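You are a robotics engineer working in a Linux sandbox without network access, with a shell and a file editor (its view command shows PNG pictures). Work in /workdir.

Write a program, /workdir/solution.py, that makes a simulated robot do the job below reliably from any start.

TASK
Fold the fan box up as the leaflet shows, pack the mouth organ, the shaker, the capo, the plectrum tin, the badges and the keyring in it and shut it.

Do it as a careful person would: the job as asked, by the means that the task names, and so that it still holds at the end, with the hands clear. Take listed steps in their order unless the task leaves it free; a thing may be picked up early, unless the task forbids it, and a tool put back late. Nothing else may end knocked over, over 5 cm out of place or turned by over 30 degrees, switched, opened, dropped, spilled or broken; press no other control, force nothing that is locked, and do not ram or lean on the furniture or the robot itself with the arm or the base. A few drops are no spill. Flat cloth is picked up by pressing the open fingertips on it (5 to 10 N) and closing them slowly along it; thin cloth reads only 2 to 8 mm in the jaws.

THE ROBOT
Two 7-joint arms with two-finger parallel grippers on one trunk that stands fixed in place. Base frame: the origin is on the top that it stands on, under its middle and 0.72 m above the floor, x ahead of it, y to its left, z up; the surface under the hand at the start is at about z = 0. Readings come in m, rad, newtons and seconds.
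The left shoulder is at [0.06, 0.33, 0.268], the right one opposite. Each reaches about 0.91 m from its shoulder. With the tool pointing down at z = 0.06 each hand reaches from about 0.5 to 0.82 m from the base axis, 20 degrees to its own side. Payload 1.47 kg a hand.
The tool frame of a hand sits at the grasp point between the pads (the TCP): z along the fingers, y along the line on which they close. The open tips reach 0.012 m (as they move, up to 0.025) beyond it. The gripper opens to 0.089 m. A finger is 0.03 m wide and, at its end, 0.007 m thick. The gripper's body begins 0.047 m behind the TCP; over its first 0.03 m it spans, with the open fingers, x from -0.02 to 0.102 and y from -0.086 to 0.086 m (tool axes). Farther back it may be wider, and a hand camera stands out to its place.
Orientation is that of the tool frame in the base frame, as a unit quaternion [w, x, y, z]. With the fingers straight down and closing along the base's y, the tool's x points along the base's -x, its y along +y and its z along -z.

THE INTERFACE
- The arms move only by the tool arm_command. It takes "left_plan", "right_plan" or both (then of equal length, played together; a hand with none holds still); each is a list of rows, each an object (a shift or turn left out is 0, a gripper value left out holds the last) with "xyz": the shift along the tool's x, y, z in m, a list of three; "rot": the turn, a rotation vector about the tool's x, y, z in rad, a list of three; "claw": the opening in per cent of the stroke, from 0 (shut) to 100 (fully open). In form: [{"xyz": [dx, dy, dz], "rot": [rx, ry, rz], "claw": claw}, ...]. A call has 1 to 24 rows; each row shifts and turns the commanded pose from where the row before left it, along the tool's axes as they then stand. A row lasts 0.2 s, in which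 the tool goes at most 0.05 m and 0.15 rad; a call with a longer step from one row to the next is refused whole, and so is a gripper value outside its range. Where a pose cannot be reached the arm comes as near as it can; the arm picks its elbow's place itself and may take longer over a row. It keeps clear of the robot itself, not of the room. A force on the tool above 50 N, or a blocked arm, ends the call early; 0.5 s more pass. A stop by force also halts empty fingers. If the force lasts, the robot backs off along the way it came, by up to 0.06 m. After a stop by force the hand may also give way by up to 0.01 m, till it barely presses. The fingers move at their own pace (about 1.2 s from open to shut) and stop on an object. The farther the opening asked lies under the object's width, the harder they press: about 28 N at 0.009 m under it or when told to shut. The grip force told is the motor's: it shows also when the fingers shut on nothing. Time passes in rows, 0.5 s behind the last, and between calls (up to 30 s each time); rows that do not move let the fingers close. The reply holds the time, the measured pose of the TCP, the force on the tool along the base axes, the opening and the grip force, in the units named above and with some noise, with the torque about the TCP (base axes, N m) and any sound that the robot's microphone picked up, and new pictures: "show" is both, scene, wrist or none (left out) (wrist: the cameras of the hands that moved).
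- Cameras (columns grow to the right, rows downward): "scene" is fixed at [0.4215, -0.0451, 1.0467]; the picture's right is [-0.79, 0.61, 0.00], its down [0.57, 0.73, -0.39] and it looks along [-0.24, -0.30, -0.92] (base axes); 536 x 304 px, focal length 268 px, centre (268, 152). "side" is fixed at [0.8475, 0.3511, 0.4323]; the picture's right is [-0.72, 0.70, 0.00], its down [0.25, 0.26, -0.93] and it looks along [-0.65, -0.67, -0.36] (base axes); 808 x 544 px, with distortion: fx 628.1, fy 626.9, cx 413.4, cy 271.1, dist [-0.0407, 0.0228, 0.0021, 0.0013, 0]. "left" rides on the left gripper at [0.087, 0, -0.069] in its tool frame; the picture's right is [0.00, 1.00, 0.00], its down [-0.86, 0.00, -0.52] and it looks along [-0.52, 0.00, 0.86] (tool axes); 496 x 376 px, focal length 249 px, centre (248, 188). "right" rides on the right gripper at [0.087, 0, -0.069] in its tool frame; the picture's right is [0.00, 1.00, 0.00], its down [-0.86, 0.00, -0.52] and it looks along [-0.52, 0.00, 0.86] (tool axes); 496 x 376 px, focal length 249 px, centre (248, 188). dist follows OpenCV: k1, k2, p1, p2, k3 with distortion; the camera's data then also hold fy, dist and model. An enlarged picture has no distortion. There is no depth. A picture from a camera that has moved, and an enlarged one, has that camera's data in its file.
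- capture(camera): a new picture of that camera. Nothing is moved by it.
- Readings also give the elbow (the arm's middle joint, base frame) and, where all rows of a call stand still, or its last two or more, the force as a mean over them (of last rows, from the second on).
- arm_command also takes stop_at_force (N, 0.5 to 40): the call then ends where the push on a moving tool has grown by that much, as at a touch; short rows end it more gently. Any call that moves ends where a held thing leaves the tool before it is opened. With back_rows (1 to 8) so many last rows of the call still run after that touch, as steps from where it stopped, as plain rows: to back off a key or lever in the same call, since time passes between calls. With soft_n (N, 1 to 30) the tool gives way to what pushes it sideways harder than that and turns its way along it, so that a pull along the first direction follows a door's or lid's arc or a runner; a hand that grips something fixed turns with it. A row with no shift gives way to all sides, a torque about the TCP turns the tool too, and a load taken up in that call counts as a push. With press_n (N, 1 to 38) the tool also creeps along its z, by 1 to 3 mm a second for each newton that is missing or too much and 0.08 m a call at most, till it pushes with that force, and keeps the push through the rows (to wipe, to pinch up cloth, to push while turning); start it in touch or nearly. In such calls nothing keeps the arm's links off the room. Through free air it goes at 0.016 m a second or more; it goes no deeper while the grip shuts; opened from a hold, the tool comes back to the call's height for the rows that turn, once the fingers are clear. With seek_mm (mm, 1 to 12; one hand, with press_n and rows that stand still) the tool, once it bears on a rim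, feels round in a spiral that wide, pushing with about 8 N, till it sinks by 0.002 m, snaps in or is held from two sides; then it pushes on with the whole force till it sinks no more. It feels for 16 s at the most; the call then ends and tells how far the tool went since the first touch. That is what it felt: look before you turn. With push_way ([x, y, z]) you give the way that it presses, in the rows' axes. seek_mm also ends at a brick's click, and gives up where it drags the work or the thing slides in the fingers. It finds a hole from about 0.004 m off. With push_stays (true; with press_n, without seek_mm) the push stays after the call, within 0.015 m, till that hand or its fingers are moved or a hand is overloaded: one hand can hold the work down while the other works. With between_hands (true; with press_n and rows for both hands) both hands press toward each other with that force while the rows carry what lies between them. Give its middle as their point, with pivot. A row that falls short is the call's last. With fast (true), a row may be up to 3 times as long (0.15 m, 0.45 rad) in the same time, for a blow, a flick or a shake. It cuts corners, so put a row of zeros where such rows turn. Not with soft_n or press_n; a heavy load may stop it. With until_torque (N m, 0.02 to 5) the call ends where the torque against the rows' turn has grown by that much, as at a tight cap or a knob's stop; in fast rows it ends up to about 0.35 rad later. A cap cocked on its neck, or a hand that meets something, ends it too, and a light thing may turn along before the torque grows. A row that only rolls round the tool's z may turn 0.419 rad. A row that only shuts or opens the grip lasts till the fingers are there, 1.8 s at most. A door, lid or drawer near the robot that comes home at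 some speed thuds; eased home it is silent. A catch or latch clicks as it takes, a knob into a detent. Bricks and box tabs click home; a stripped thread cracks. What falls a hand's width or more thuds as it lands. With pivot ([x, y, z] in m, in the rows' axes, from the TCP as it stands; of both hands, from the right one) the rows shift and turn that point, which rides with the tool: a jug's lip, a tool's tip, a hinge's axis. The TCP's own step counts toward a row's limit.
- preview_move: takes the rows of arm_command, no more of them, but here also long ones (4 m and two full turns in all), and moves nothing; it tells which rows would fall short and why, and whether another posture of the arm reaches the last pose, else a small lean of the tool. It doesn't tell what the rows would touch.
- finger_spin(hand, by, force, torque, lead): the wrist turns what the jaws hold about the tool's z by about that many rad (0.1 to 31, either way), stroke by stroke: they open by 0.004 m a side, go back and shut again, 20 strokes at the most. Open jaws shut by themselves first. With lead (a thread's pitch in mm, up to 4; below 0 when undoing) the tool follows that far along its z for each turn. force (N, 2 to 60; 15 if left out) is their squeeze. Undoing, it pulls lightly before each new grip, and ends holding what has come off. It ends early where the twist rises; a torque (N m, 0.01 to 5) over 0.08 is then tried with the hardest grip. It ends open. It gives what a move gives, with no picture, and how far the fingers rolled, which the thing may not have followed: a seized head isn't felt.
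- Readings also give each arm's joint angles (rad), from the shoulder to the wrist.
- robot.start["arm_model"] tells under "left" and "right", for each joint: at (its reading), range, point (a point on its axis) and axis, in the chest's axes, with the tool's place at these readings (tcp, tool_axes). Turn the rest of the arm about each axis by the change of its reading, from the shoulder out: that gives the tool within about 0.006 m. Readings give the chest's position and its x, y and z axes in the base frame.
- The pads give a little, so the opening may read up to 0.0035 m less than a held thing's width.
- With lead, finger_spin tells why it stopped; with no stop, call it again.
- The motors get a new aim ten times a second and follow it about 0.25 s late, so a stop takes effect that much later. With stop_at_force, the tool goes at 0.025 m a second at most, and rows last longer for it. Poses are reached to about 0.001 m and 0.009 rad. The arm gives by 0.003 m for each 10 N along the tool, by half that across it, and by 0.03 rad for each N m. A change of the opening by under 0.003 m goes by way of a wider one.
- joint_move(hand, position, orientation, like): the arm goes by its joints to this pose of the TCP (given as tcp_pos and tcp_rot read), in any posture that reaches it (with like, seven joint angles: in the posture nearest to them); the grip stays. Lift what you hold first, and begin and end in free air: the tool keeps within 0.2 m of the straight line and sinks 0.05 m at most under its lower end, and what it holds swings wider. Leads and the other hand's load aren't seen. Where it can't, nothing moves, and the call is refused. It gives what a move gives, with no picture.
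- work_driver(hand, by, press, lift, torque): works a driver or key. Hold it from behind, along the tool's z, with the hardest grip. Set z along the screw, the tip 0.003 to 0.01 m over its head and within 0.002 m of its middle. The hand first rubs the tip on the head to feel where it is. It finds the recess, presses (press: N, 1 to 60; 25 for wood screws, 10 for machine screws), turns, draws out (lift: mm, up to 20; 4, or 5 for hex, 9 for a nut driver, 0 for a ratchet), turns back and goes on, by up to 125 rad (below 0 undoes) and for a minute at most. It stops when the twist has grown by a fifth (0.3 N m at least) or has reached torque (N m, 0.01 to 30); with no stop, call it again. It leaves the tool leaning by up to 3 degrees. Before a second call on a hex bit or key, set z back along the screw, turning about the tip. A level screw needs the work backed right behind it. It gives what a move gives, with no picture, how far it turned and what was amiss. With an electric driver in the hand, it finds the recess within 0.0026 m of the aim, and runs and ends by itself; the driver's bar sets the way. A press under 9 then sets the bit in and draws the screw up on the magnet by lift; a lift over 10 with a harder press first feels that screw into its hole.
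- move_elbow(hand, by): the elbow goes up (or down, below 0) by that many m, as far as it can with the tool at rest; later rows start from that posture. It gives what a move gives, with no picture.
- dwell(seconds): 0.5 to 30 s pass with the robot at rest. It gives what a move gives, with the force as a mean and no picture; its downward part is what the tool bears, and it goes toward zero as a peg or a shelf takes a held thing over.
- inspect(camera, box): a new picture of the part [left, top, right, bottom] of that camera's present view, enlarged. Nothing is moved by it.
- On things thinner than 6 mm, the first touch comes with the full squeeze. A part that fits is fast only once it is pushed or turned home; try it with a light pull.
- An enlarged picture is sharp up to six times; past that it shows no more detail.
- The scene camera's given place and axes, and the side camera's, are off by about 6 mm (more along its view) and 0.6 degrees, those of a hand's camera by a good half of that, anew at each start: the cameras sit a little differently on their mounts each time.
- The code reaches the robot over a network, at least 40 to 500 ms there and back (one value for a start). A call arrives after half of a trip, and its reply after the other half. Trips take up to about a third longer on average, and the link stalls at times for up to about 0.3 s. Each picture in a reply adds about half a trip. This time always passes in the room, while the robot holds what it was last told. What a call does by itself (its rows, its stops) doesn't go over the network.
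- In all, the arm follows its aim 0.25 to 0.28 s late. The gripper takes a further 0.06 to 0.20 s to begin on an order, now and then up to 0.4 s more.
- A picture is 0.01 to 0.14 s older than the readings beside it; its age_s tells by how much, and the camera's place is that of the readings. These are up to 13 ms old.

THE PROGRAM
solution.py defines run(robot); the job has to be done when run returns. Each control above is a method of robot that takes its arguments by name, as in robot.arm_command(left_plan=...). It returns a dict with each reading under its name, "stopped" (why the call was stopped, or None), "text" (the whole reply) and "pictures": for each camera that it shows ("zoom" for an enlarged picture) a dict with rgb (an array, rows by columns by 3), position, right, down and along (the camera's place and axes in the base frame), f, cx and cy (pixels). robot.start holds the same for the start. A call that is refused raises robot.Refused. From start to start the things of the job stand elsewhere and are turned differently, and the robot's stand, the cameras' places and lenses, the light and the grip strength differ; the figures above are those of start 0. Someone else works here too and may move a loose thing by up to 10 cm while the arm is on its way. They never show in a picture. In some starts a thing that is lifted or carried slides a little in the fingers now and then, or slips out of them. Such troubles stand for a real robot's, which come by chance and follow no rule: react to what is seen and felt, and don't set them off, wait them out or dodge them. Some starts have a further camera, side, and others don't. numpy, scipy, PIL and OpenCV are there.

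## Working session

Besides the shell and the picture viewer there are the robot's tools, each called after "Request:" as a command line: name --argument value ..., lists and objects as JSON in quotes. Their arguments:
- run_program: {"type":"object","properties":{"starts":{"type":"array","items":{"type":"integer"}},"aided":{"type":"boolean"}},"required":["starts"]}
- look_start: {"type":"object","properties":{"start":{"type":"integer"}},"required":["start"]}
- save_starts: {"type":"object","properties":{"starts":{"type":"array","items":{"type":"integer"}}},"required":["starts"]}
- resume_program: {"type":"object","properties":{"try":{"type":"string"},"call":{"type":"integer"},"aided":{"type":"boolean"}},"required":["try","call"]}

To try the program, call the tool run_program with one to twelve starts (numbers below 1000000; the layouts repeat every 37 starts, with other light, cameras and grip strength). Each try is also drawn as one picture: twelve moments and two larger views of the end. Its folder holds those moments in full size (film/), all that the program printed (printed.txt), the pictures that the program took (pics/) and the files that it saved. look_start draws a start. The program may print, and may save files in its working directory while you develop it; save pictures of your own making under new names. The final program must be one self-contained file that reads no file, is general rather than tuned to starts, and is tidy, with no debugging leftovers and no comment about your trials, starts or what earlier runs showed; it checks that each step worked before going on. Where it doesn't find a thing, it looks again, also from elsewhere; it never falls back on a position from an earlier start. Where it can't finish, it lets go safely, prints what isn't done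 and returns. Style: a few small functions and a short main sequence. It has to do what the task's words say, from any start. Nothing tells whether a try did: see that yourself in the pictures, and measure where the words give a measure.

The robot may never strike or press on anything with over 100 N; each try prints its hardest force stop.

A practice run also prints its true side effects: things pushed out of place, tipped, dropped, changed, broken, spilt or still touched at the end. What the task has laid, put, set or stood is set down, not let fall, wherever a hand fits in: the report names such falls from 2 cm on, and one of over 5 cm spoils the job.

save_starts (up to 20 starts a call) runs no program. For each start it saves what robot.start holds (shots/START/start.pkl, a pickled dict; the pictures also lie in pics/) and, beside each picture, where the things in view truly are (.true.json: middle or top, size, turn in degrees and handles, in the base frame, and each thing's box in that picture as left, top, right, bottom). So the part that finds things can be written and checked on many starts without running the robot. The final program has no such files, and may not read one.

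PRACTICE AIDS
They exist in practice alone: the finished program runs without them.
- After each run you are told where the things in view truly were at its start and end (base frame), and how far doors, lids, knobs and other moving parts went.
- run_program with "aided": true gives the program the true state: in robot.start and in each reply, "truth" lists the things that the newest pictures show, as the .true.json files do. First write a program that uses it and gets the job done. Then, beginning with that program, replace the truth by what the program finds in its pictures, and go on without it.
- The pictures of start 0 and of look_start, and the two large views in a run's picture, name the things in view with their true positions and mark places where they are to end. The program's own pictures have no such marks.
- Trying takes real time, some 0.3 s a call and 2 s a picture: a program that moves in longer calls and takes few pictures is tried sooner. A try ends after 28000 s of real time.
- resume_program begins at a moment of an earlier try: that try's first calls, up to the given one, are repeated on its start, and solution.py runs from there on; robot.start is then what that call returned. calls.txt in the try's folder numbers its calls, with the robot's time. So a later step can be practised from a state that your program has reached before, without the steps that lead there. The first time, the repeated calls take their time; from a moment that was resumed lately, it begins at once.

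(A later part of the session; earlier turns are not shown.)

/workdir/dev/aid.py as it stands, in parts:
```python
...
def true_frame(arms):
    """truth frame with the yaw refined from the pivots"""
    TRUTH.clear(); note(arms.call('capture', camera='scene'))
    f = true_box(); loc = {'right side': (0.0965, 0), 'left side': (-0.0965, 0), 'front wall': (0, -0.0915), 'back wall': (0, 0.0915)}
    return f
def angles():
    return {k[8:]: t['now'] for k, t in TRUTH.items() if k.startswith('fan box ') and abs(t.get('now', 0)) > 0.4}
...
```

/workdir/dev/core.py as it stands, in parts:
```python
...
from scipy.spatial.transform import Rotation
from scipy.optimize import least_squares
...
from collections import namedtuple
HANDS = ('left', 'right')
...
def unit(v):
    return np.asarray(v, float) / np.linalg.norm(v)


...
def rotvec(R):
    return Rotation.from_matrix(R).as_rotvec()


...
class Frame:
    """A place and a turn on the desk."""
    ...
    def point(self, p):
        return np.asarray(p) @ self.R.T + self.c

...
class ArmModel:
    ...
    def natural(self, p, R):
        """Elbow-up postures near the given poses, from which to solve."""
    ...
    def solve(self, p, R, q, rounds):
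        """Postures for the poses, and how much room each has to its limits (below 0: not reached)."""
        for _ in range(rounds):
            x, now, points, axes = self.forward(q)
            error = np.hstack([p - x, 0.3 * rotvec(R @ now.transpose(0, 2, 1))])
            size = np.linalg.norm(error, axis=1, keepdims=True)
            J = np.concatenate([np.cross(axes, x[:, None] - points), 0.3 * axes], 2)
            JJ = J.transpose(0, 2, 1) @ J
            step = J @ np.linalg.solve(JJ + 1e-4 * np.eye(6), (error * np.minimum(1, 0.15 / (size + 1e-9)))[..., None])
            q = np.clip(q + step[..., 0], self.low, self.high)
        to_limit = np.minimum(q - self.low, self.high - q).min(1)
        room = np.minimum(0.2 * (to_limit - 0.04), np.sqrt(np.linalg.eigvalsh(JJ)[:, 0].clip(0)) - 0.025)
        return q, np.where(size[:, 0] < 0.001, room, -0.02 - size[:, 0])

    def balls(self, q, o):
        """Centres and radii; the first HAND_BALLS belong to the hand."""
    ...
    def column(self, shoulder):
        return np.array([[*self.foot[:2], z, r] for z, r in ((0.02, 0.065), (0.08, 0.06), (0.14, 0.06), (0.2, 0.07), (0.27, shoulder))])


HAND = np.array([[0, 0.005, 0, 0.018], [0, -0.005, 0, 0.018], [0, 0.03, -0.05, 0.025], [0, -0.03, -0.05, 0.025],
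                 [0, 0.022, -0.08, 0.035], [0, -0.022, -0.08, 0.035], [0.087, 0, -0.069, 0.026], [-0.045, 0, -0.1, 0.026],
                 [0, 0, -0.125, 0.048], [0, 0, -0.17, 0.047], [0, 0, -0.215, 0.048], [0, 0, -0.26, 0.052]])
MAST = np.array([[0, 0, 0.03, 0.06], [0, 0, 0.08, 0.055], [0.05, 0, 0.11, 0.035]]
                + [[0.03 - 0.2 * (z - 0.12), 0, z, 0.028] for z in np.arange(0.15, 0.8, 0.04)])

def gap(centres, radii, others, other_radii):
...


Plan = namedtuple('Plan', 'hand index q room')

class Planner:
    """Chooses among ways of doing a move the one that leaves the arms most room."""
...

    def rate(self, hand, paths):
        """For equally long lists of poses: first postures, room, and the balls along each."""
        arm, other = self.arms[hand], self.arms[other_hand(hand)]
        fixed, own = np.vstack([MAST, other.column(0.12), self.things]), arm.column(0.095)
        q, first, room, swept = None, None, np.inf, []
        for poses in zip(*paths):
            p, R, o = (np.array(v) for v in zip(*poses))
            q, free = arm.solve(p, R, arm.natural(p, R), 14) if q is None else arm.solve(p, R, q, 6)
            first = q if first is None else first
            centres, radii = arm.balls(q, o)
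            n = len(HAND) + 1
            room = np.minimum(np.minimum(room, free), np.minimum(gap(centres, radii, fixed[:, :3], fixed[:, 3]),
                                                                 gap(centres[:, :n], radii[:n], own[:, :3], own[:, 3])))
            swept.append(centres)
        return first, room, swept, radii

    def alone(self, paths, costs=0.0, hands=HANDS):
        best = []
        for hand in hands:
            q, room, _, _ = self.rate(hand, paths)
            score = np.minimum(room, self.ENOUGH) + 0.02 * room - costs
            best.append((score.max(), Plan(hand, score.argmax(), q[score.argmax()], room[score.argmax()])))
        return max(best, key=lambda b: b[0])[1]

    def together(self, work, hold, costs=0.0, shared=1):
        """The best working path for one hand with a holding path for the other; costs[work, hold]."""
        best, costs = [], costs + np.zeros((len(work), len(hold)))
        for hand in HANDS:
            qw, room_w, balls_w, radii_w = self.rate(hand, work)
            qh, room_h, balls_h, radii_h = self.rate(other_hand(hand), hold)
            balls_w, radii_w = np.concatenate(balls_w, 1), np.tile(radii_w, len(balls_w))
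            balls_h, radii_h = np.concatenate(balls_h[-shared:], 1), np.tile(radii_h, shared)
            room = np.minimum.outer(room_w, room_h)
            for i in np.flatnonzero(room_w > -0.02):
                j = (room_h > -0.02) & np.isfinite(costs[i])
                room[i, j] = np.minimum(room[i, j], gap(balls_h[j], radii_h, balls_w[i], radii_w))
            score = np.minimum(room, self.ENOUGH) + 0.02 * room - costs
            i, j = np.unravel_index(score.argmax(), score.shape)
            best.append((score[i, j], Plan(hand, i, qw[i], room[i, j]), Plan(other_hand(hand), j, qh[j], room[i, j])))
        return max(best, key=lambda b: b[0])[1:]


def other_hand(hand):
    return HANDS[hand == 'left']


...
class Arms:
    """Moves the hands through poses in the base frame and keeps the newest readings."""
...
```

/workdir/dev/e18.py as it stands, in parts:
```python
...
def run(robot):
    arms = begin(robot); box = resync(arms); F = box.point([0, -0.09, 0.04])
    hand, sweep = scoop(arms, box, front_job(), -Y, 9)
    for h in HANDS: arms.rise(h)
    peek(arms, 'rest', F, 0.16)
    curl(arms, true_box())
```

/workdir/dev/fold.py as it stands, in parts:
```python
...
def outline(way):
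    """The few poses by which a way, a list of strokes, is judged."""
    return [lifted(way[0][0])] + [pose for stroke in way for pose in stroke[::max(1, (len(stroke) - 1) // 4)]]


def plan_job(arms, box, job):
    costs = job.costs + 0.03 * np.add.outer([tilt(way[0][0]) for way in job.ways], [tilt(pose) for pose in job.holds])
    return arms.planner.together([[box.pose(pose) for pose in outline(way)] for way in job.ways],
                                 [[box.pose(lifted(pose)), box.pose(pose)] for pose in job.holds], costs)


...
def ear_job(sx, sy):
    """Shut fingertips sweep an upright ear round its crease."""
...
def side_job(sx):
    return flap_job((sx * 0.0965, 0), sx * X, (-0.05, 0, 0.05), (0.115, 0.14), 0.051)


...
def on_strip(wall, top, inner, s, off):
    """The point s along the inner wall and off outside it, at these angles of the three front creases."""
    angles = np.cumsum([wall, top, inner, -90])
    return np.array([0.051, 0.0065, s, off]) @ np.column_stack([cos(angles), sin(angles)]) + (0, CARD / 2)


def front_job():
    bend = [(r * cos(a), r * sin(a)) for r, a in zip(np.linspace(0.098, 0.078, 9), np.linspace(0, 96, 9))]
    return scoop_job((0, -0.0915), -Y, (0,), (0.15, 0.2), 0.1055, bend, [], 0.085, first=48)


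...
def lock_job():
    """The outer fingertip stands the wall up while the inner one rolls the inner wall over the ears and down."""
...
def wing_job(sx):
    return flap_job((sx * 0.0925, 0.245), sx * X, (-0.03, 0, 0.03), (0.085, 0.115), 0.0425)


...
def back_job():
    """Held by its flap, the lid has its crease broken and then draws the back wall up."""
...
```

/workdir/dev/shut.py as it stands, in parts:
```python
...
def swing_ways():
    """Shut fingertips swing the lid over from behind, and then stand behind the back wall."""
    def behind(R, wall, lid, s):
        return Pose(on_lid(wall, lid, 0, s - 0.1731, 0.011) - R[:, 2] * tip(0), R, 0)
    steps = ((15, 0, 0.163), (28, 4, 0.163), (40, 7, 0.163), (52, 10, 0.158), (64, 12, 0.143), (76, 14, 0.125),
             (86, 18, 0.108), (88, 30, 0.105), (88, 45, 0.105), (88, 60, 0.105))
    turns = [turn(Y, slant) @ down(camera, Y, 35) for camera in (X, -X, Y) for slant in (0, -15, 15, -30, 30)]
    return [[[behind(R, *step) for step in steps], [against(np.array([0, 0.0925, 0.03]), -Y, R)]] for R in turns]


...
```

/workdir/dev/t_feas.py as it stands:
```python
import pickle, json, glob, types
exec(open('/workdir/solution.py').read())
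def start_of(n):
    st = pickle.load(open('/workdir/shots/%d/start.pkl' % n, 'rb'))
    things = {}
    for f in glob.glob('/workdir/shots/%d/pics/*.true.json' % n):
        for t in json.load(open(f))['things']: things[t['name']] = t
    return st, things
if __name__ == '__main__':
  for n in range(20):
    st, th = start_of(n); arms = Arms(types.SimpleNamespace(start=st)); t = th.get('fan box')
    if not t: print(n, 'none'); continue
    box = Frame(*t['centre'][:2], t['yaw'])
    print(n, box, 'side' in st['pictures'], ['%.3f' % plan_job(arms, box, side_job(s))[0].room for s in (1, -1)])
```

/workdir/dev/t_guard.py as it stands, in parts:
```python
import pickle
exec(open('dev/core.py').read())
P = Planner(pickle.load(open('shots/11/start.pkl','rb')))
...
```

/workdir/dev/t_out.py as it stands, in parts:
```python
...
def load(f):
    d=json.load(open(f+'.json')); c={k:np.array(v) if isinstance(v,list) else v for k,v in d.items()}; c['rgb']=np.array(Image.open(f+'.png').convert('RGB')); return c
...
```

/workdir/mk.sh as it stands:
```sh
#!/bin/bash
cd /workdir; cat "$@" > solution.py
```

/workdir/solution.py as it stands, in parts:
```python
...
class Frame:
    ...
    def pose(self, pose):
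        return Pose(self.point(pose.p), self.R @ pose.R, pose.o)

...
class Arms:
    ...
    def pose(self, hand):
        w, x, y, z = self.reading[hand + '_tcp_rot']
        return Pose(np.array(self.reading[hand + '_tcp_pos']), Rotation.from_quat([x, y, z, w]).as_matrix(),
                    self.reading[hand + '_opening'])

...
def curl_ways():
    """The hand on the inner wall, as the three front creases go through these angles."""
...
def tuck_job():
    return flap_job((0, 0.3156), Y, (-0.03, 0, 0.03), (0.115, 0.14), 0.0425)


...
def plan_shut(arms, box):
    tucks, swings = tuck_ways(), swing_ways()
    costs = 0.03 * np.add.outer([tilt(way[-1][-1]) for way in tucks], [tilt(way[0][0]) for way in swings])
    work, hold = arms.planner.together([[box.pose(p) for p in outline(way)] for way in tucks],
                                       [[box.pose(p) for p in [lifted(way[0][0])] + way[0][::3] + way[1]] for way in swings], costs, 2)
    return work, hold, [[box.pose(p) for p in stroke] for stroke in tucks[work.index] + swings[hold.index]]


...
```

View /tmp/m0.png

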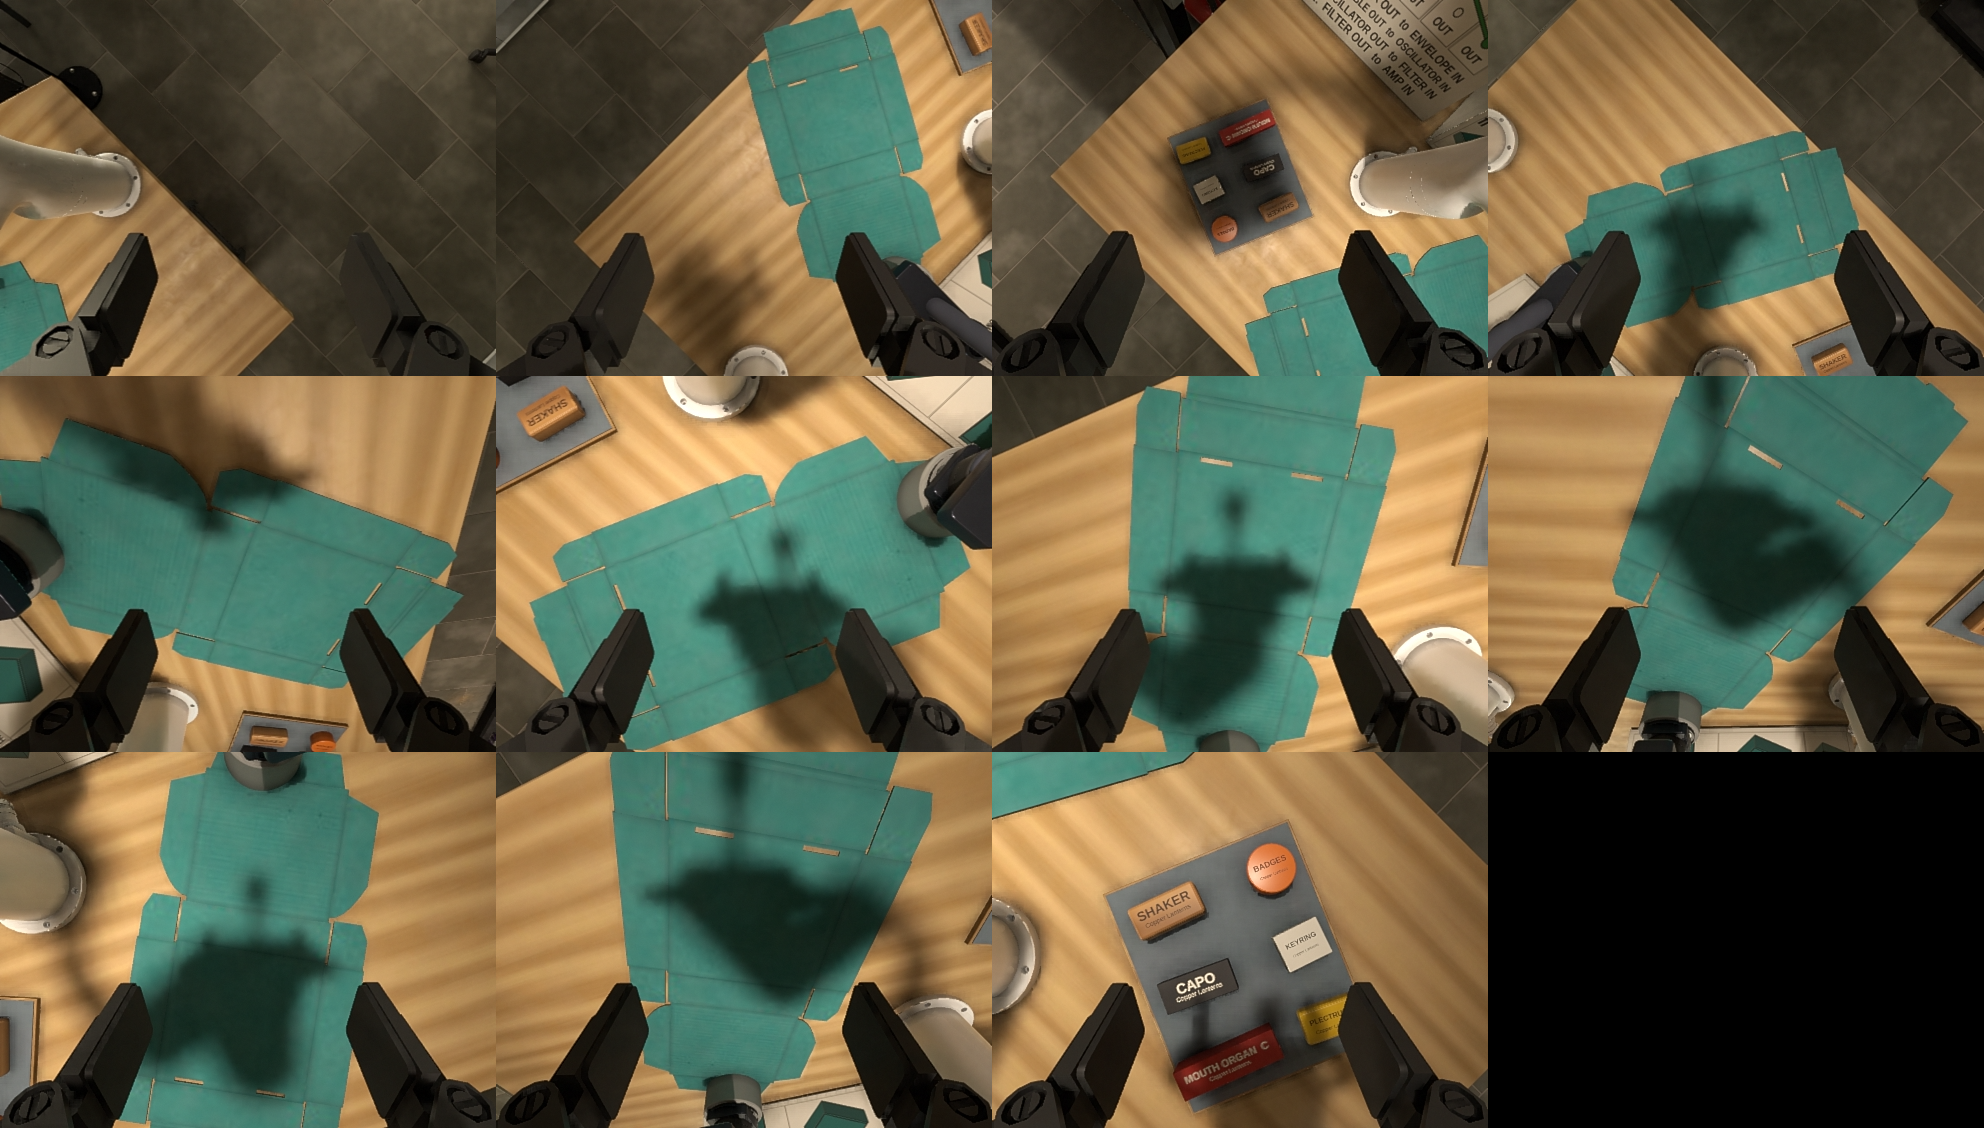

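View /tmp/m4.png

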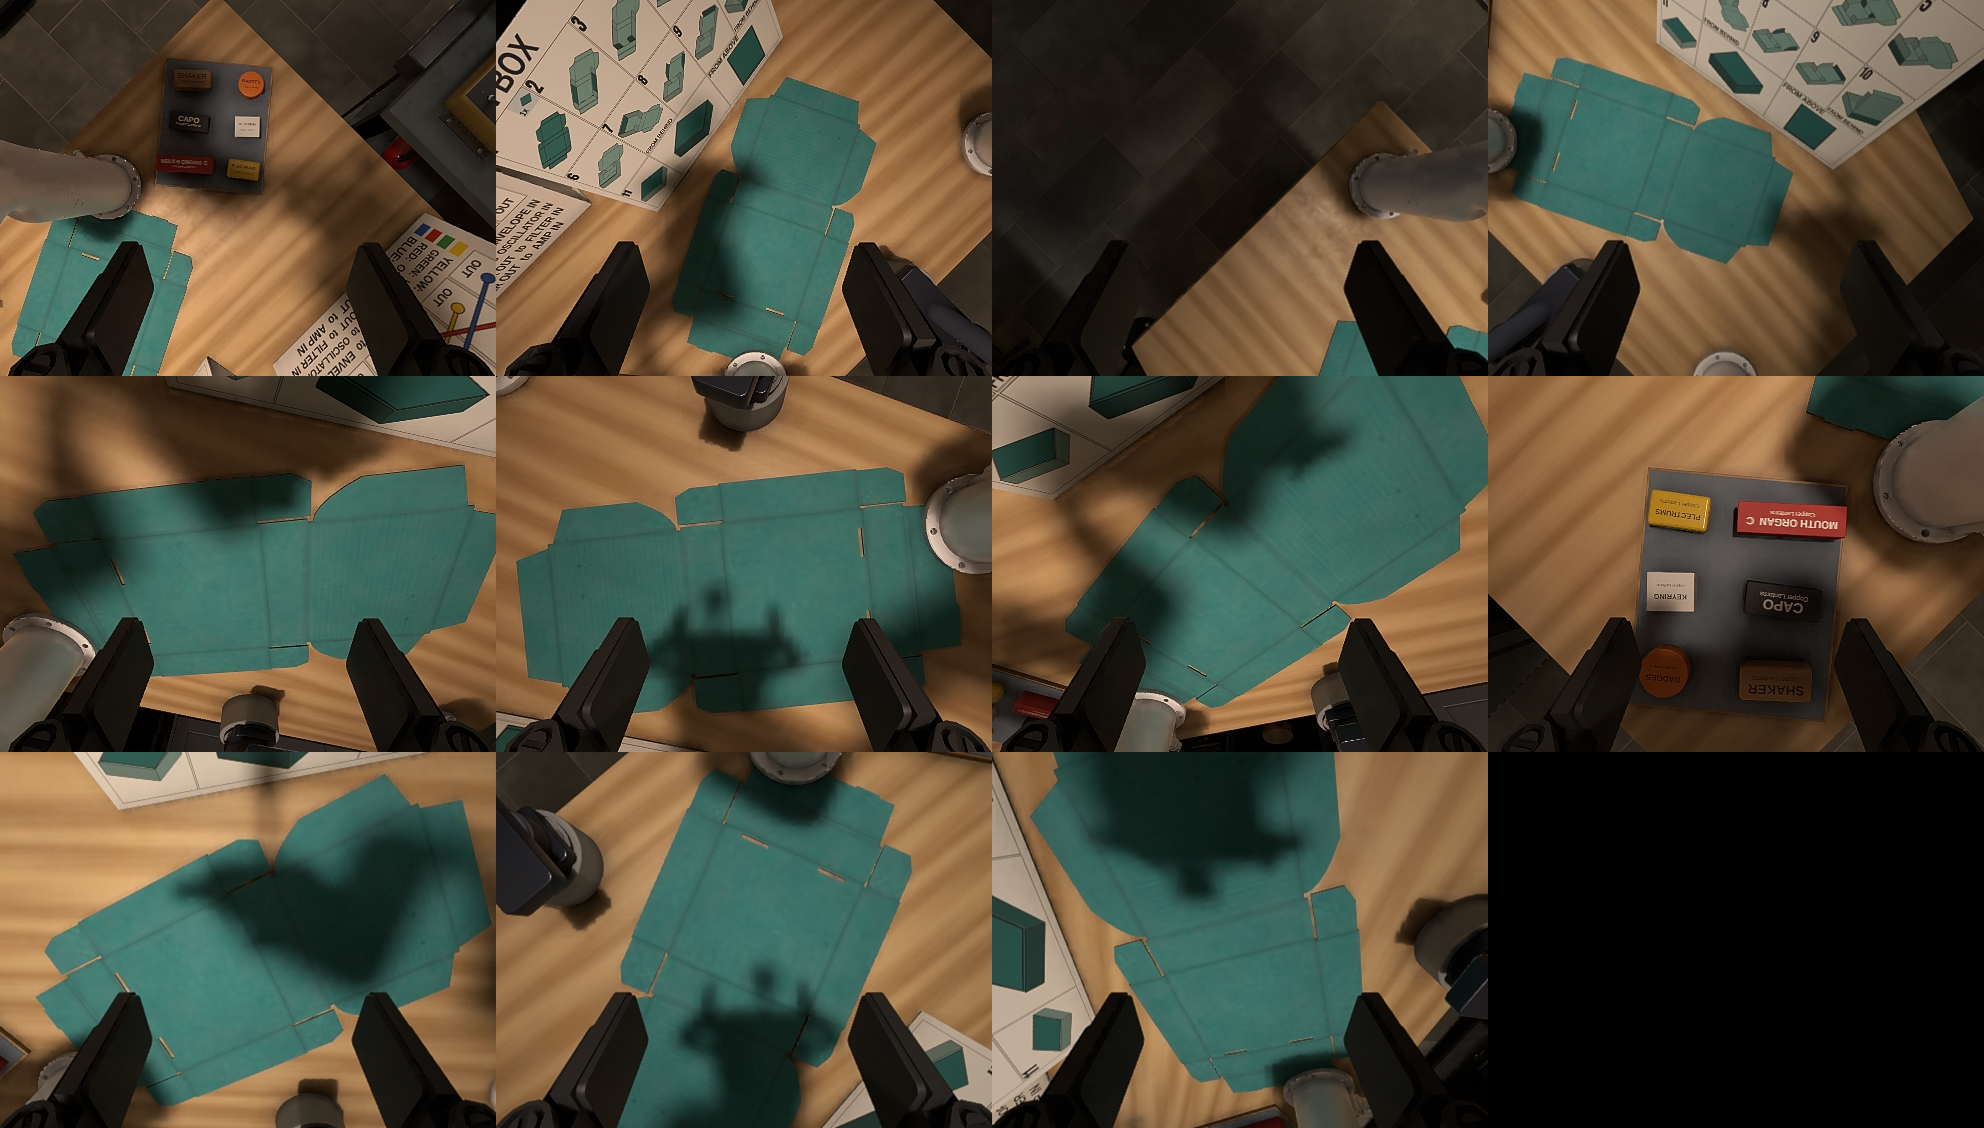

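```bash
cd /workdir; cp dev/core.py keep/core_055.py; cp dev/fold.py keep/fold_055.py; cp dev/pack.py keep/pack_055.py; cp dev/shut.py keep/shut_055.py
python3 - <<'E'
s=open('dev/core.py').read()
old=s[s.index('def gap('):s.index("Plan = namedtuple")]
new='''def gap(centres, radii, others, other_radii):
    """The least distance between the others and each set of balls (the last axis but one of centres)."""
    d = (cdist(centres.reshape(-1, 3), others.reshape(-1, 3)) - other_radii).min(1)
    return (d.reshape(centres.shape[:-1]) - radii).min(-1)


'''
s=s.replace(old,new).replace("from scipy.optimize import least_squares","from scipy.optimize import least_squares\nfrom scipy.spatial.distance import cdist")
open('dev/core.py','w').write(s)
E
./mk.sh dev/core.py dev/aid.py dev/fold.py dev/pack.py dev/shut.py
cat > /tmp/p.py <<'E'
exec(open('/workdir/dev/t_feas.py').read().split("if __name__")[0])
import time, cProfile, pstats
st,th=start_of(6); arms=Arms(types.SimpleNamespace(start=st)); box=Frame(0.345,0.15,14)
jobs=dict(side=side_job(1),ear=ear_job(1,1),front=front_job(),lock=lock_job(),wing=wing_job(1),back=back_job())
for k,j in jobs.items():
    t=time.time(); w,h=plan_job(arms,box,j); print(k,len(j.ways),len(j.holds),len(outline(j.ways[0])),round(w.room,3),round(time.time()-t,2))
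cProfile.run('for _ in range(3): plan_job(arms,box,jobs["side"])','/tmp/prof')
pstats.Stats('/tmp/prof').sort_stats('tottime').print_stats(10)
E
python3 /tmp/p.py
```

```text
side 18 78 18 0.044 0.53
ear 16 64 6 0.057 0.31
front 6 30 15 0.059 0.32
lock 6 52 12 0.086 0.36
wing 18 121 18 0.02 0.64
back 6 54 6 0.036 0.23
Mon Dec 21 21:51:58 2026    /tmp/prof

         320370 function calls in 1.862 seconds

   Ordered by: internal time
   List reduced from 139 to 10 due to restriction <10>

   ncalls  tottime  percall  cumtime  percall filename:lineno(function)
      948    0.460    0.000    0.618    0.001 <string>:102(forward)
      816    0.155    0.000    0.513    0.001 <string>:29(rotvec)
      120    0.143    0.001    1.492    0.012 <string>:122(solve)
      324    0.109    0.000    0.109    0.000 {built-in method scipy.spatial._distance_pybind.cdist_euclidean}
      324    0.059    0.000    0.200    0.001 <string>:158(gap)
     4848    0.054    0.000    0.054    0.000 {method 'reduce' of 'numpy.ufunc' objects}
```

```bash
cd /workdir; python3 - <<'E'
s=open('dev/core.py').read()
s=s.replace("""            error = np.hstack([p - x, 0.3 * rotvec(R @ now.transpose(0, 2, 1))])
""","""            d = R @ now.transpose(0, 2, 1)
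            w = (d - d.transpose(0, 2, 1))[:, [2, 0, 1], [1, 2, 0]]
            twice_sin = np.linalg.norm(w, axis=1) + 1e-12
            error = np.hstack([p - x, 0.3 * w * (np.arctan2(twice_sin, np.trace(d, 0, 1, 2) - 1) / twice_sin)[:, None]])
""")
old=s[s.index('    def rate('):s.index("    def alone(")]
new='''    def rate(self, hand, paths):
        """For equally long lists of poses: first postures, room, and the balls along each."""
        arm, other, count = self.arms[hand], self.arms[other_hand(hand)], len(paths[0])
        fixed, own = np.vstack([MAST, other.column(0.12), self.things]), arm.column(0.095)
        p, R, o = (np.array(v) for v in zip(*(pose for path in paths for pose in path)))
        first, _ = arm.solve(p[::count], R[::count], arm.natural(p[::count], R[::count]), 12)
        q, room = arm.solve(p, R, np.repeat(first, count, 0), 8)
        (centres, radii), n = arm.balls(q, o), len(HAND) + 1
        room = np.min([room, gap(centres, radii, fixed[:, :3], fixed[:, 3]), gap(centres[:, :n], radii[:n], own[:, :3], own[:, 3])], 0)
        return first, room.reshape(-1, count).min(1), centres.reshape(len(paths), count, -1, 3), radii

'''
s=s.replace(old,new)
s=s.replace("""            balls_w, radii_w = np.concatenate(balls_w, 1), np.tile(radii_w, len(balls_w))
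            balls_h, radii_h = np.concatenate(balls_h[-shared:], 1), np.tile(radii_h, shared)
""","""            balls_h, radii_w = balls_h[:, -shared:], np.tile(radii_w, balls_w.shape[1])
""")
s=s.replace("gap(balls_h[j], radii_h, balls_w[i], radii_w))","gap(balls_h[j], radii_h, balls_w[i], radii_w).min(1))")
open('dev/core.py','w').write(s)
E
./mk.sh dev/core.py dev/aid.py dev/fold.py dev/pack.py dev/shut.py; python3 /tmp/p.py | head -22
```

```text
side 18 78 18 0.044 0.34
ear 16 64 6 0.057 0.24
front 6 30 15 0.059 0.11
lock 6 52 12 0.085 0.1
wing 18 121 18 0.02 0.25
back 6 54 6 0.036 0.1
Mon Dec 21 21:52:20 2026    /tmp/prof

         78816 function calls in 0.743 seconds

   Ordered by: internal time
   List reduced from 128 to 10 due to restriction <10>

   ncalls  tottime  percall  cumtime  percall filename:lineno(function)
      264    0.244    0.001    0.293    0.001 <string>:102(forward)
      108    0.100    0.001    0.100    0.001 {built-in method scipy.spatial._distance_pybind.cdist_euclidean}
       24    0.088    0.004    0.485    0.020 <string>:122(solve)
      108    0.059    0.001    0.186    0.002 <string>:161(gap)
      828    0.027    0.000    0.027    0.000 {method 'reduce' of 'numpy.ufunc' objects}
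```

```bash
cd /workdir; cp solution.py /tmp/sol_map.py; cat > dev/t_map2.py <<'E'
import pickle, json, glob, types, os
exec(open('/tmp/sol_map.py').read())
st = pickle.load(open('/workdir/shots/6/start.pkl', 'rb')); arms = Arms(types.SimpleNamespace(start=st))
jobs = dict(sR=side_job(1), sL=side_job(-1), eFR=ear_job(1,-1), eFL=ear_job(-1,-1), eBR=ear_job(1,1), eBL=ear_job(-1,1), front=front_job(), lock=lock_job(), wR=wing_job(1), wL=wing_job(-1), flap=tuck_job(), back=back_job())
out = {}
for x in (0.3, 0.35, 0.25, 0.4, 0.2):
  for y in (-0.2, -0.1, 0, 0.1, 0.2, 0.3):
    for yaw in range(-90, 91, 15):
        box = Frame(x, y, yaw); r = {k: plan_job(arms, box, j)[0].room for k, j in jobs.items()}
        r['curl'] = arms.planner.alone([outline([[box.pose(p) for p in way]]) for way in curl_ways()]).room
        r['shut'] = plan_shut(arms, box)[0].room
        out[x, y, yaw] = r
    pickle.dump(out, open('/tmp/map2.pkl', 'wb'))
E
OMP_NUM_THREADS=1 OPENBLAS_NUM_THREADS=1 nohup python3 dev/t_map2.py > /tmp/map2.log 2>&1 &
python3 - <<'E'
import pickle, numpy as np
from PIL import Image
for n in (2,15,18):
    d=pickle.load(open('/workdir/runs/055_start%d/shots.pkl'%n,'rb'))
    ims=[s['pic']['rgb'] for s in d['shots']]
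    out=[]
    for im in [ims[i] for i in (1,3,5,8)]:
        f=im.astype(float); t=(f[...,1]-f[...,0])/(f[...,1]+f[...,0]+6)
        out.append(np.vstack([im,np.repeat(np.clip(128+t*400,0,255).astype(np.uint8)[...,None],3,2)]))
    Image.fromarray(np.hstack(out)).save('/tmp/t%d.png'%n)
E
```

```text
(no output)
```

View /tmp/t15.png

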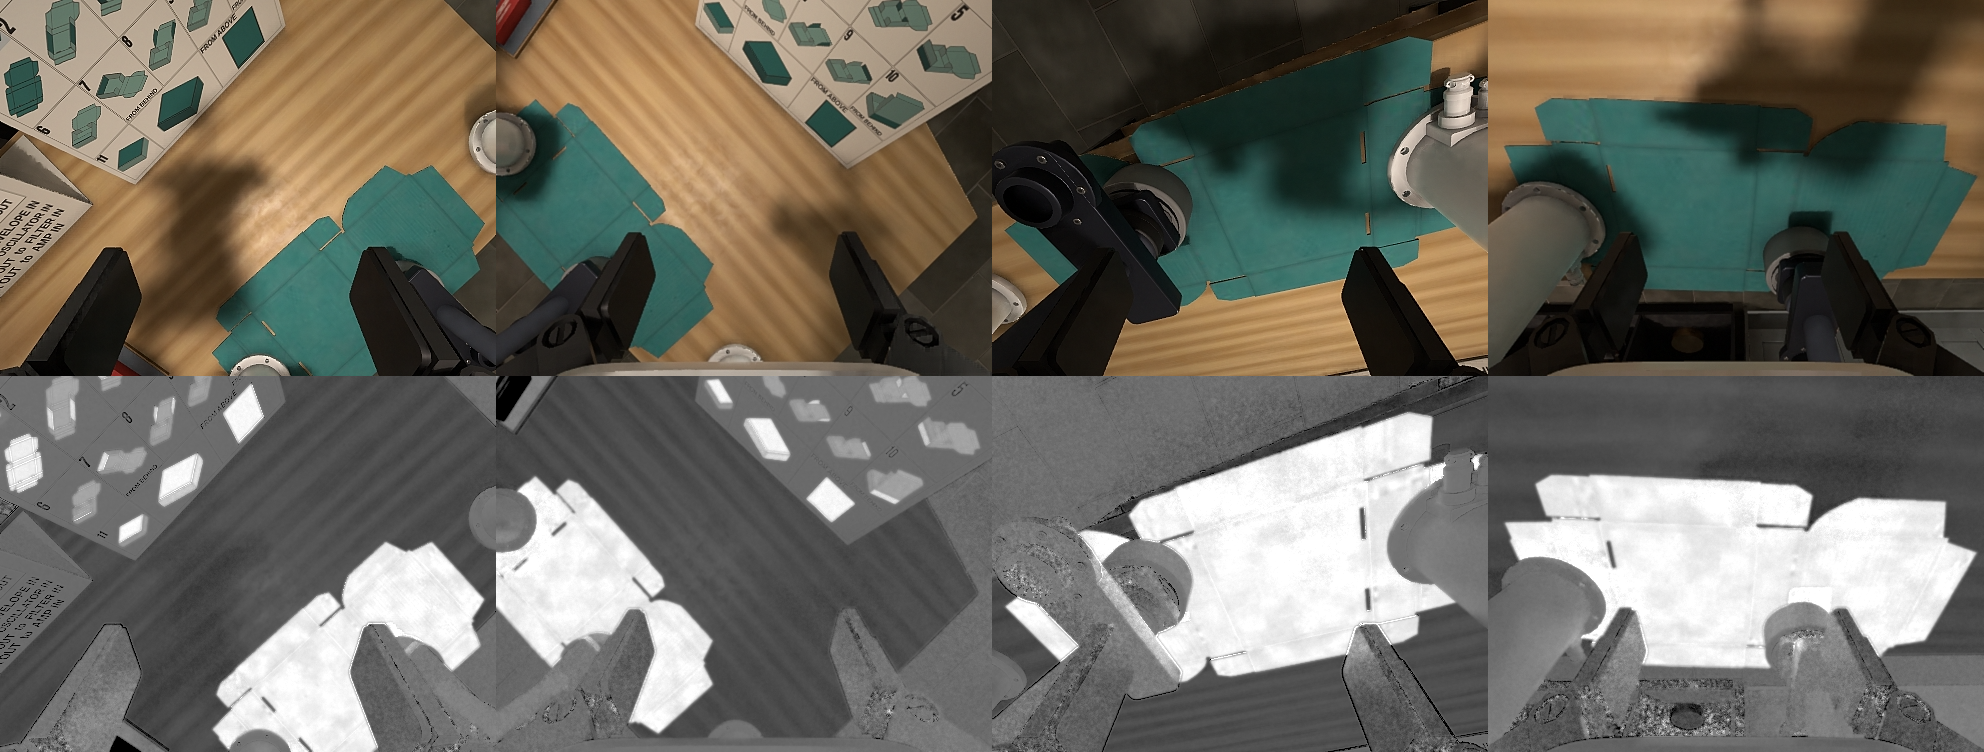

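```bash
cd /workdir; cat > dev/card.py <<'E'


# ---------------------------------------------------------------- the box

CARD = 0.003
Panel = namedtuple('Panel', 'parent hinge out corners')


def blank():
    """The panels of the flat box; x runs to its right and y from the floor to the lid."""
    def panel(parent, corners):
        corners = np.c_[np.array(corners), np.zeros(len(corners))]
        out = unit(np.cross(Z, corners[-1] - corners[0]))
        return Panel(parent, (corners[0] + corners[-1]) / 2, out * np.sign(out @ (corners[1] - corners[0])), corners)

    def strip(parent, near, far, half, far_half=None):
        return panel(parent, [(half, near), (far_half or half, far), (-(far_half or half), far), (-half, near)])
    panels = {'floor': strip(None, -0.0915, 0.0915, 0.0965), 'front wall': strip('floor', -0.0915, -0.1425, 0.0965),
              'rim': strip('front wall', -0.1425, -0.149, 0.092), 'inner wall': strip('rim', -0.149, -0.197, 0.092),
              'back wall': strip('floor', 0.0915, 0.1425, 0.0965), 'lid': strip('back wall', 0.1425, 0.3156, 0.0925),
              'flap': strip('lid', 0.3156, 0.358, 0.087, 0.076)}
    side = np.array([(0.0965, -0.088), (0.1475, -0.088), (0.1475, 0.088), (0.0965, 0.088)])
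    ear = np.array([(0.145, 0.088), (0.145, 0.126), (0.1355, 0.1465), (0.0995, 0.1465), (0.0995, 0.088)])
    wing = np.array([(0.0925, 0.1495), (0.113, 0.16), (0.124, 0.175), (0.135, 0.196), (0.135, 0.292), (0.0925, 0.3085)])
    for name, sx in (('right', 1), ('left', -1)):
        panels[name + ' side'] = panel('floor', side * (sx, 1))
        panels[name + ' front ear'] = panel(name + ' side', ear * (sx, -1))
        panels[name + ' back ear'] = panel(name + ' side', ear * (sx, 1))
        panels[name + ' wing'] = panel('lid', wing * (sx, 1))
    return panels


def borders(corners):
    """The two ends and the outward normal of each edge of a convex panel."""
    ends = np.roll(corners, -1, 0)
    normals = np.array([unit(np.cross(Z, d)) for d in ends - corners])
    return corners, ends, normals * np.sign(np.sum(normals * (corners - corners.mean(0)), 1))[:, None]


def edge_marks(spacing=0.008):
    """Points along the edges of all flat panels, the outward normals there, and their panels' numbers."""
    marks = [(a + (b - a) * t, normal, k) for k, edges in enumerate(BORDERS) for a, b, normal in zip(*edges)
             for count in [int(np.linalg.norm(b - a) / spacing)] for t in (np.arange(count) + 0.5) / max(count, 1)]
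    return [np.array(column) for column in zip(*marks)]


def face_marks(spacing=0.015):
    """Points all over the flat panels, and their panels' numbers."""
    points = grid(np.arange(-0.141, 0.15, spacing), np.arange(-0.19, 0.36, spacing)).reshape(-1, 3)
    panel, index = np.nonzero([on_panel(points, k) for k in range(len(PANELS))])
    return points[index], panel


def on_panel(points, k):
    corners, _, normals = BORDERS[k]
    return (points @ normals.T < np.sum(corners * normals, 1)).all(-1)


def grid(xs, ys, z=0.0):
    return np.stack(np.broadcast_arrays(xs[:, None], ys[None], z), -1)


PANELS = blank()
NAMES = list(PANELS)
BORDERS = [borders(panel.corners) for panel in PANELS.values()]
EDGES, NORMALS, EDGE_PANEL = edge_marks()
FACES, FACE_PANEL = face_marks()


class Box(Frame):
    """Where the box stands, and by how many degrees each panel is folded."""

    def __init__(self, x, y, yaw, angles=None):
        super().__init__(x, y, yaw)
        self.angles = angles or dict.fromkeys(NAMES, 0.0)
        creases = Rotation.from_rotvec([np.cross(p.out, Z) * np.radians(self.angles[n]) for n, p in PANELS.items()])
        placed = {None: (self.R, self.c + Z * CARD / 2)}
        for (name, panel), crease in zip(PANELS.items(), creases.as_matrix()):
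            R, t = placed[panel.parent]
            placed[name] = R @ crease, t + R @ (panel.hinge - crease @ panel.hinge)
        self.turns, self.shifts = (np.array(v) for v in zip(*(placed[name] for name in NAMES)))

    def __getitem__(self, name):
        return self.angles[name]

    def at(self, frame):
        return Box(*frame.c[:2], frame.yaw, self.angles)

    def folded(self, angles):
        return Box(*self.c[:2], self.yaw, {**self.angles, **angles})

    def placed(self, points, panels):
        """Where points of the flat blank have come to."""
        return np.einsum('nij,nj->ni', self.turns[panels], points) + self.shifts[panels]

    def face_hit(self, eye, rays):
        """The number of the panel whose face each ray meets first; -1 for a cut edge or no card."""
        first, depth = np.full(len(rays), -1), np.full(len(rays), np.inf)
        for k, (R, t) in enumerate(zip(self.turns, self.shifts)):
            start, along = (eye - t) @ R, rays @ R
            for side, result in ((1, k), (-1, -1)):
                s = (side * np.sign(start[2]) * CARD / 2 - start[2]) / (along[:, 2] + 1e-12)
                hit = on_panel(start + s[:, None] * along, k) & (s > 0) & (s < depth)
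                first[hit], depth[hit] = result, s[hit]
        return first
E
cat > dev/see.py <<'E'


# ---------------------------------------------------------------- seeing the box

class View:
    """A hand camera's picture. Colours are logarithms, so that their differences hold in shadow."""

    def __init__(self, picture, mount, balls):
        self.picture, self.mount = picture, mount
        self.f, self.centre = picture['f'], np.array([picture['cx'], picture['cy']]) - 0.5
        self.colour = np.log(picture['rgb'].astype(np.float32) + 4)
        self.teal = np.clip(self.colour[..., 1] - self.colour[..., 0], -0.15, 0.45) / 0.6
        height, width = self.teal.shape
        rays = self.rays(grid(np.arange(0, height, 4), np.arange(0, width, 4))[..., 1::-1])
        offsets = balls[:, :3] - self.camera()[0]
        tangent = np.sum(offsets ** 2, 1) - balls[:, 3] ** 2
        hidden = (rays @ offsets[tangent > 0].T > np.sqrt(tangent[tangent > 0])).any(-1)
        self.clear = cv2.resize((~hidden).astype(np.float32), (width, height))

    def camera(self):
        """Its place and axes, corrected by the shift and the turn found for its mount."""
        axes = np.array([self.picture[name] for name in ('right', 'down', 'along')])
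        return self.picture['position'] + self.mount[:3] @ axes, Rotation.from_rotvec(self.mount[3:]).as_matrix() @ axes

    def project(self, points):
        eye, axes = self.camera()
        local = (points - eye) @ axes.T
        return self.centre + self.f * local[..., :2] / np.maximum(local[..., 2:], 1e-3)

    def rays(self, pixels):
        rays = np.concatenate([(pixels - self.centre) / self.f, np.ones_like(pixels[..., :1])], -1) @ self.camera()[1]
        return rays / np.linalg.norm(rays, axis=-1, keepdims=True)

    def sees(self, pixels):
        return sample(self.clear, pixels) > 0.99


def sample(image, pixels):
    """The image at rows of pixels; zero outside it."""
    return cv2.remap(image, np.clip(pixels, -9, 9999).astype(np.float32), None, cv2.INTER_LINEAR)


def seen_edges(view, box, reach):
    """The edge marks at which the view ought to show teal ending, and where within reach pixels it does.
    Gives the marks, their panels, their pixels and normals in the picture, the offsets and the contrasts."""
    eye, _ = view.camera()
    facing = np.sign(np.sum((eye - box.shifts) * box.turns[:, :, 2], 1))
    marks = EDGES + np.outer(facing[EDGE_PANEL], Z) * CARD / 2
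    pixels, along, out = (view.project(box.placed(marks + d, EDGE_PANEL)) for d in (0, 0.001 * np.cross(Z, NORMALS), 0.001 * NORMALS))
    normals = (along - pixels)[:, ::-1] * (1, -1)
    normals *= (np.sign(np.sum(normals * (out - pixels), 1)) / (np.linalg.norm(normals, axis=1) + 1e-9))[:, None]
    inside, outside = box.face_hit(eye, view.rays(np.vstack([pixels - 1.5 * normals, pixels + normals]))).reshape(2, -1)
    steps = np.arange(-reach - 1, reach + 1.1, 0.5)
    lines = pixels[:, None] + steps[:, None] * normals[:, None]
    use = (inside == EDGE_PANEL) & (outside < 0) & view.sees(lines).all(1)
    profile = sample(view.teal, lines)[use]
    drop = profile[:, :-4] - profile[:, 4:]
    best = (drop * (1 - 0.3 * abs(steps[2:-2]) / reach)).argmax(1)
    near = (abs(np.arange(drop.shape[1]) - best[:, None]) <= 2) * drop.clip(0) ** 2 + 1e-9
    return marks[use], EDGE_PANEL[use], pixels[use], normals[use], near @ steps[2:-2] / near.sum(1), drop.max(1)


def support(views, box):
    """How well the pictures bear out the edges and faces of this box."""
    score = 0.0
    for view in views:
        *_, offsets, contrasts = seen_edges(view, box, 3)
        pixels = view.project(box.placed(FACES, FACE_PANEL))[None]
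        score += np.sum(np.clip(contrasts / 0.4, 0, 1) * (1 - (offsets / 4) ** 2) - 0.4)
        score -= 0.5 * np.sum(view.sees(pixels) & (sample(view.teal, pixels) < 0.2))
    return score


def fit(views, box, creases=(), mounts=(), reaches=(8, 4, 2, 2)):
    """Adjusts the box's place, the named creases and the given camera mounts to the edges in the views."""
    first = np.r_[box.c[:2], box.yaw, [box[name] for name in creases], np.ravel(mounts)]
    spread = np.r_[0.01, 0.01, 3, [8] * len(creases), ([0.002] * 3 + [0.003] * 3) * len(mounts)]

    def unpack(change):
        values = first + change * spread
        for mount, value in zip(mounts, values[3 + len(creases):].reshape(-1, 6)):
            mount[:] = value
        return Box(*values[:3], {**box.angles, **dict(zip(creases, values[3:]))})

    def errors(change, found):
        now = unpack(change)
        return np.concatenate([change] + [
            (np.sum((view.project(now.placed(marks, panels)) - pixels) * normals, 1) - offsets)[contrasts > 0.2]
            for view, (marks, panels, pixels, normals, offsets, contrasts) in zip(views, found)])
    change = np.zeros(len(first))
    for reach in reaches:
        found = [seen_edges(view, unpack(change), reach) for view in views]
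        change = least_squares(errors, change, args=(found,), loss='cauchy', f_scale=reach / 3, max_nfev=8).x
    return unpack(change)


def search(views, box, reach, turns):
    """The place within reach, and the turn, at which the box covers teal and its outline borders on something else."""
    local, best = box.at(Frame(0, 0, 0)), []
    shifts = grid(*[np.linspace(-reach, reach, 21)] * 2).reshape(-1, 1, 3)
    faces, ring = local.placed(FACES, FACE_PANEL)[::2], local.placed(EDGES + 0.012 * NORMALS, EDGE_PANEL)[::2]
    open_ring = [ring[box.face_hit(view.camera()[0], box.point(ring) - view.camera()[0]) < 0] for view in views]
    for yaw in box.yaw + np.asarray(turns):
        frame, score = Frame(*box.c[:2], yaw), 0
        for view, around in zip(views, open_ring):
            for points, weight in ((faces, 1), (around, -1)):
                pixels = view.project(frame.point(points) + shifts)
                score = score + weight * np.sum(view.sees(pixels) * (sample(view.teal, pixels) - 0.25), 1)
        best.append((score.max(), Frame(*(box.c + shifts[score.argmax(), 0])[:2], yaw)))
    return box.at(max(best, key=lambda b: b[0])[1])


def scan(views, box, name, angles):
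    """The box with this crease at the angle that fits the views best."""
    return max((box.folded({name: angle}) for angle in [box[name], *angles]), key=lambda b: support(views, b))
E
cat > dev/t_see.py <<'E'
import pickle, types, time, sys
for f in ('core','card','see'): exec(open('/workdir/dev/%s.py'%f).read())
from PIL import Image
np.set_printoptions(suppress=True, precision=4, linewidth=200)
def log(*a): print(*a)
def robot_balls(planner, reading):
    parts = [MAST]
    for hand, arm in planner.arms.items():
        centres, radii = arm.balls(np.array([reading[hand + '_joint angles']]), [reading[hand + '_opening']])
        parts += [np.c_[centres[0], radii], arm.column(0.07)]
    return np.vstack(parts)
def load(n):
    d = pickle.load(open('/workdir/runs/055_start%d/shots.pkl' % n, 'rb')); planner = Planner(d['start'])
    mounts = {h: np.zeros(6) for h in HANDS}; truth = {}
    for s in d['shots']:
        s['view'] = View(s['pic'], mounts[s['hand']], robot_balls(planner, s['reading']))
        for t in s['truth'] or []: truth[t['name']] = t
    return d['shots'], mounts, truth
def draw(view, box, scale=2):
    im = (view.picture['rgb'] * (0.6 + 0.4 * view.clear[..., None])).astype(np.uint8)
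    im = cv2.resize(im, None, fx=scale, fy=scale, interpolation=cv2.INTER_CUBIC)
    m, k, px, n, off, c = seen_edges(view, box, 3)
    for p, o, cc in zip(px, off, c):
        cv2.circle(im, tuple(((p + 0.5) * scale - 0.5).round().astype(int).tolist()), 1, (255, 255, 0) if cc > 0.2 and abs(o) < 1 else (255, 0, 0) if cc > 0.2 else (0, 0, 255), -1)
    return im
if __name__ == '__main__':
  for n in (0, 2, 4, 8, 10, 11, 15, 18):
    shots, mounts, truth = load(n); t = truth['fan box']; views = [s['view'] for s in shots if s['tag'] != 'board']
    t0 = time.time(); box = Box(t['centre'][0] + 0.04, t['centre'][1] - 0.05, 0)
    box = search(views[:4], box, 0.12, range(0, 360, 6)); t1 = time.time()
    print(n, 'truth', t['centre'], t['yaw'], 'search', box, '%.1f s' % (t1 - t0))
    box = fit(views, box, reaches=(16, 8, 4)); print('   plain', box, round(support(views, box)))
    box = fit(views, box, mounts=list(mounts.values()), reaches=(6, 3, 2, 2)); print('   calib', box, round(support(views, box)), '%.1f s' % (time.time() - t1), *mounts.values())
    e = [fit([v], box) for v in views[4:]]; print('   single', np.array([[*(1000 * (b.c - box.c)[:2]), b.yaw - box.yaw] for b in e]).std(0).round(2))
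    Image.fromarray(np.vstack([np.hstack([draw(v, box) for v in views[k:k + 2]]) for k in (4, 8)])).save('/tmp/f%d.png' % n)
E
OMP_NUM_THREADS=1 python3 dev/t_see.py
```

```text
0 truth [0.315, -0.147, 0.002] 61.0 search (0.3190, -0.1490, 60.0 deg) 9.7 s
   plain (0.3152, -0.1459, 61.0 deg) 589
   calib (0.3148, -0.1463, 61.1 deg) 753 2.9 s [-0.0001  0.0005 -0.0031  0.0015  0.003  -0.0003] [ 0.0002  0.0028  0.0041  0.0011  0.0004 -0.0008]
   single [0.58 0.38 0.05]
2 truth [0.267, 0.189, 0.002] 11.0 search (0.2710, 0.1870, 12.0 deg) 6.9 s
   plain (0.2668, 0.1888, 10.6 deg) 513
   calib (0.2670, 0.1896, 10.5 deg) 780 3.0 s [ 0.0029 -0.0016 -0.005   0.0058  0.0017  0.0038] [ 0.0004 -0.0022 -0.0028  0.0009  0.001  -0.0043]
   single [0.28 0.38 0.06]
4 truth [0.215, 0.153, 0.002] -154.0 search (0.2190, 0.1510, 204.0 deg) 7.4 s
   plain (0.2152, 0.1540, 206.1 deg) 455
   calib (0.2155, 0.1535, 206.3 deg) 784 3.3 s [-0.0007 -0.0016  0.0036 -0.0007  0.004   0.0025] [-0.0029 -0.      0.0081  0.0026 -0.0045  0.0002]
   single [0.22 0.5  0.06]
8 truth [0.159, 0.137, 0.002] -7.0 search (0.1630, 0.1350, 354.0 deg) 7.9 s
   plain (0.1595, 0.1340, 353.0 deg) 412
   calib (0.1587, 0.1349, 352.8 deg) 636 2.1 s [ 0.004   0.0022 -0.0059 -0.0006  0.0066 -0.0027] [-0.0028 -0.0001 -0.0007  0.0058 -0.004  -0.0028]
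   single [0.4  0.33 0.1 ]
10 truth [0.21, 0.159, 0.002] 166.0 search (0.2140, 0.1570, 168.0 deg) 8.4 s
   plain (0.2110, 0.1599, 165.8 deg) 639
   calib (0.2105, 0.1589, 166.1 deg) 799 3.2 s [ 0.002  -0.001   0.0014  0.0026  0.0014  0.0086] [ 0.0036 -0.0027  0.0017  0.0088  0.0009  0.0002]
   single [0.2  0.5  0.08]
11 truth [0.255, 0.014, 0.002] 9.0 search (0.2590, 0.0120, 12.0 deg) 9.3 s
   plain (0.2545, 0.0154, 9.4 deg) 175
   calib (0.2559, 0.0143, 9.2 deg) 799 3.1 s [ 0.0028 -0.0033  0.0012 -0.0024 -0.0014  0.003 ] [-0.0005  0.0008 -0.0104  0.0008  0.0037 -0.004 ]
   single [0.28 0.88 0.06]
15 truth [0.068, 0.158, 0.002] 177.0 search (0.0720, 0.1560, 174.0 deg) 10.0 s
   plain (0.0658, 0.1540, 177.4 deg) 41
   calib (0.0663, 0.1577, 177.0 deg) 583 3.8 s [ 0.0013 -0.0025  0.0142  0.0001  0.0024 -0.0036] [ 0.003   0.0003 -0.0092 -0.002   0.008  -0.004 ]
   single [0.07 0.47 0.06]
18 truth [0.163, -0.13, 0.002] 7.0 search (0.1550, -0.1320, 6.0 deg) 10.0 s
   plain (0.1631, -0.1305, 7.0 deg) 352
   calib (0.1610, -0.1310, 6.7 deg) 665 3.6 s [ 0.0023  0.0002  0.0015  0.0088 -0.0029 -0.0081] [ 0.0025  0.0021  0.0034 -0.0025  0.0001 -0.001 ]
   single [0.27 0.45 0.1 ]
```

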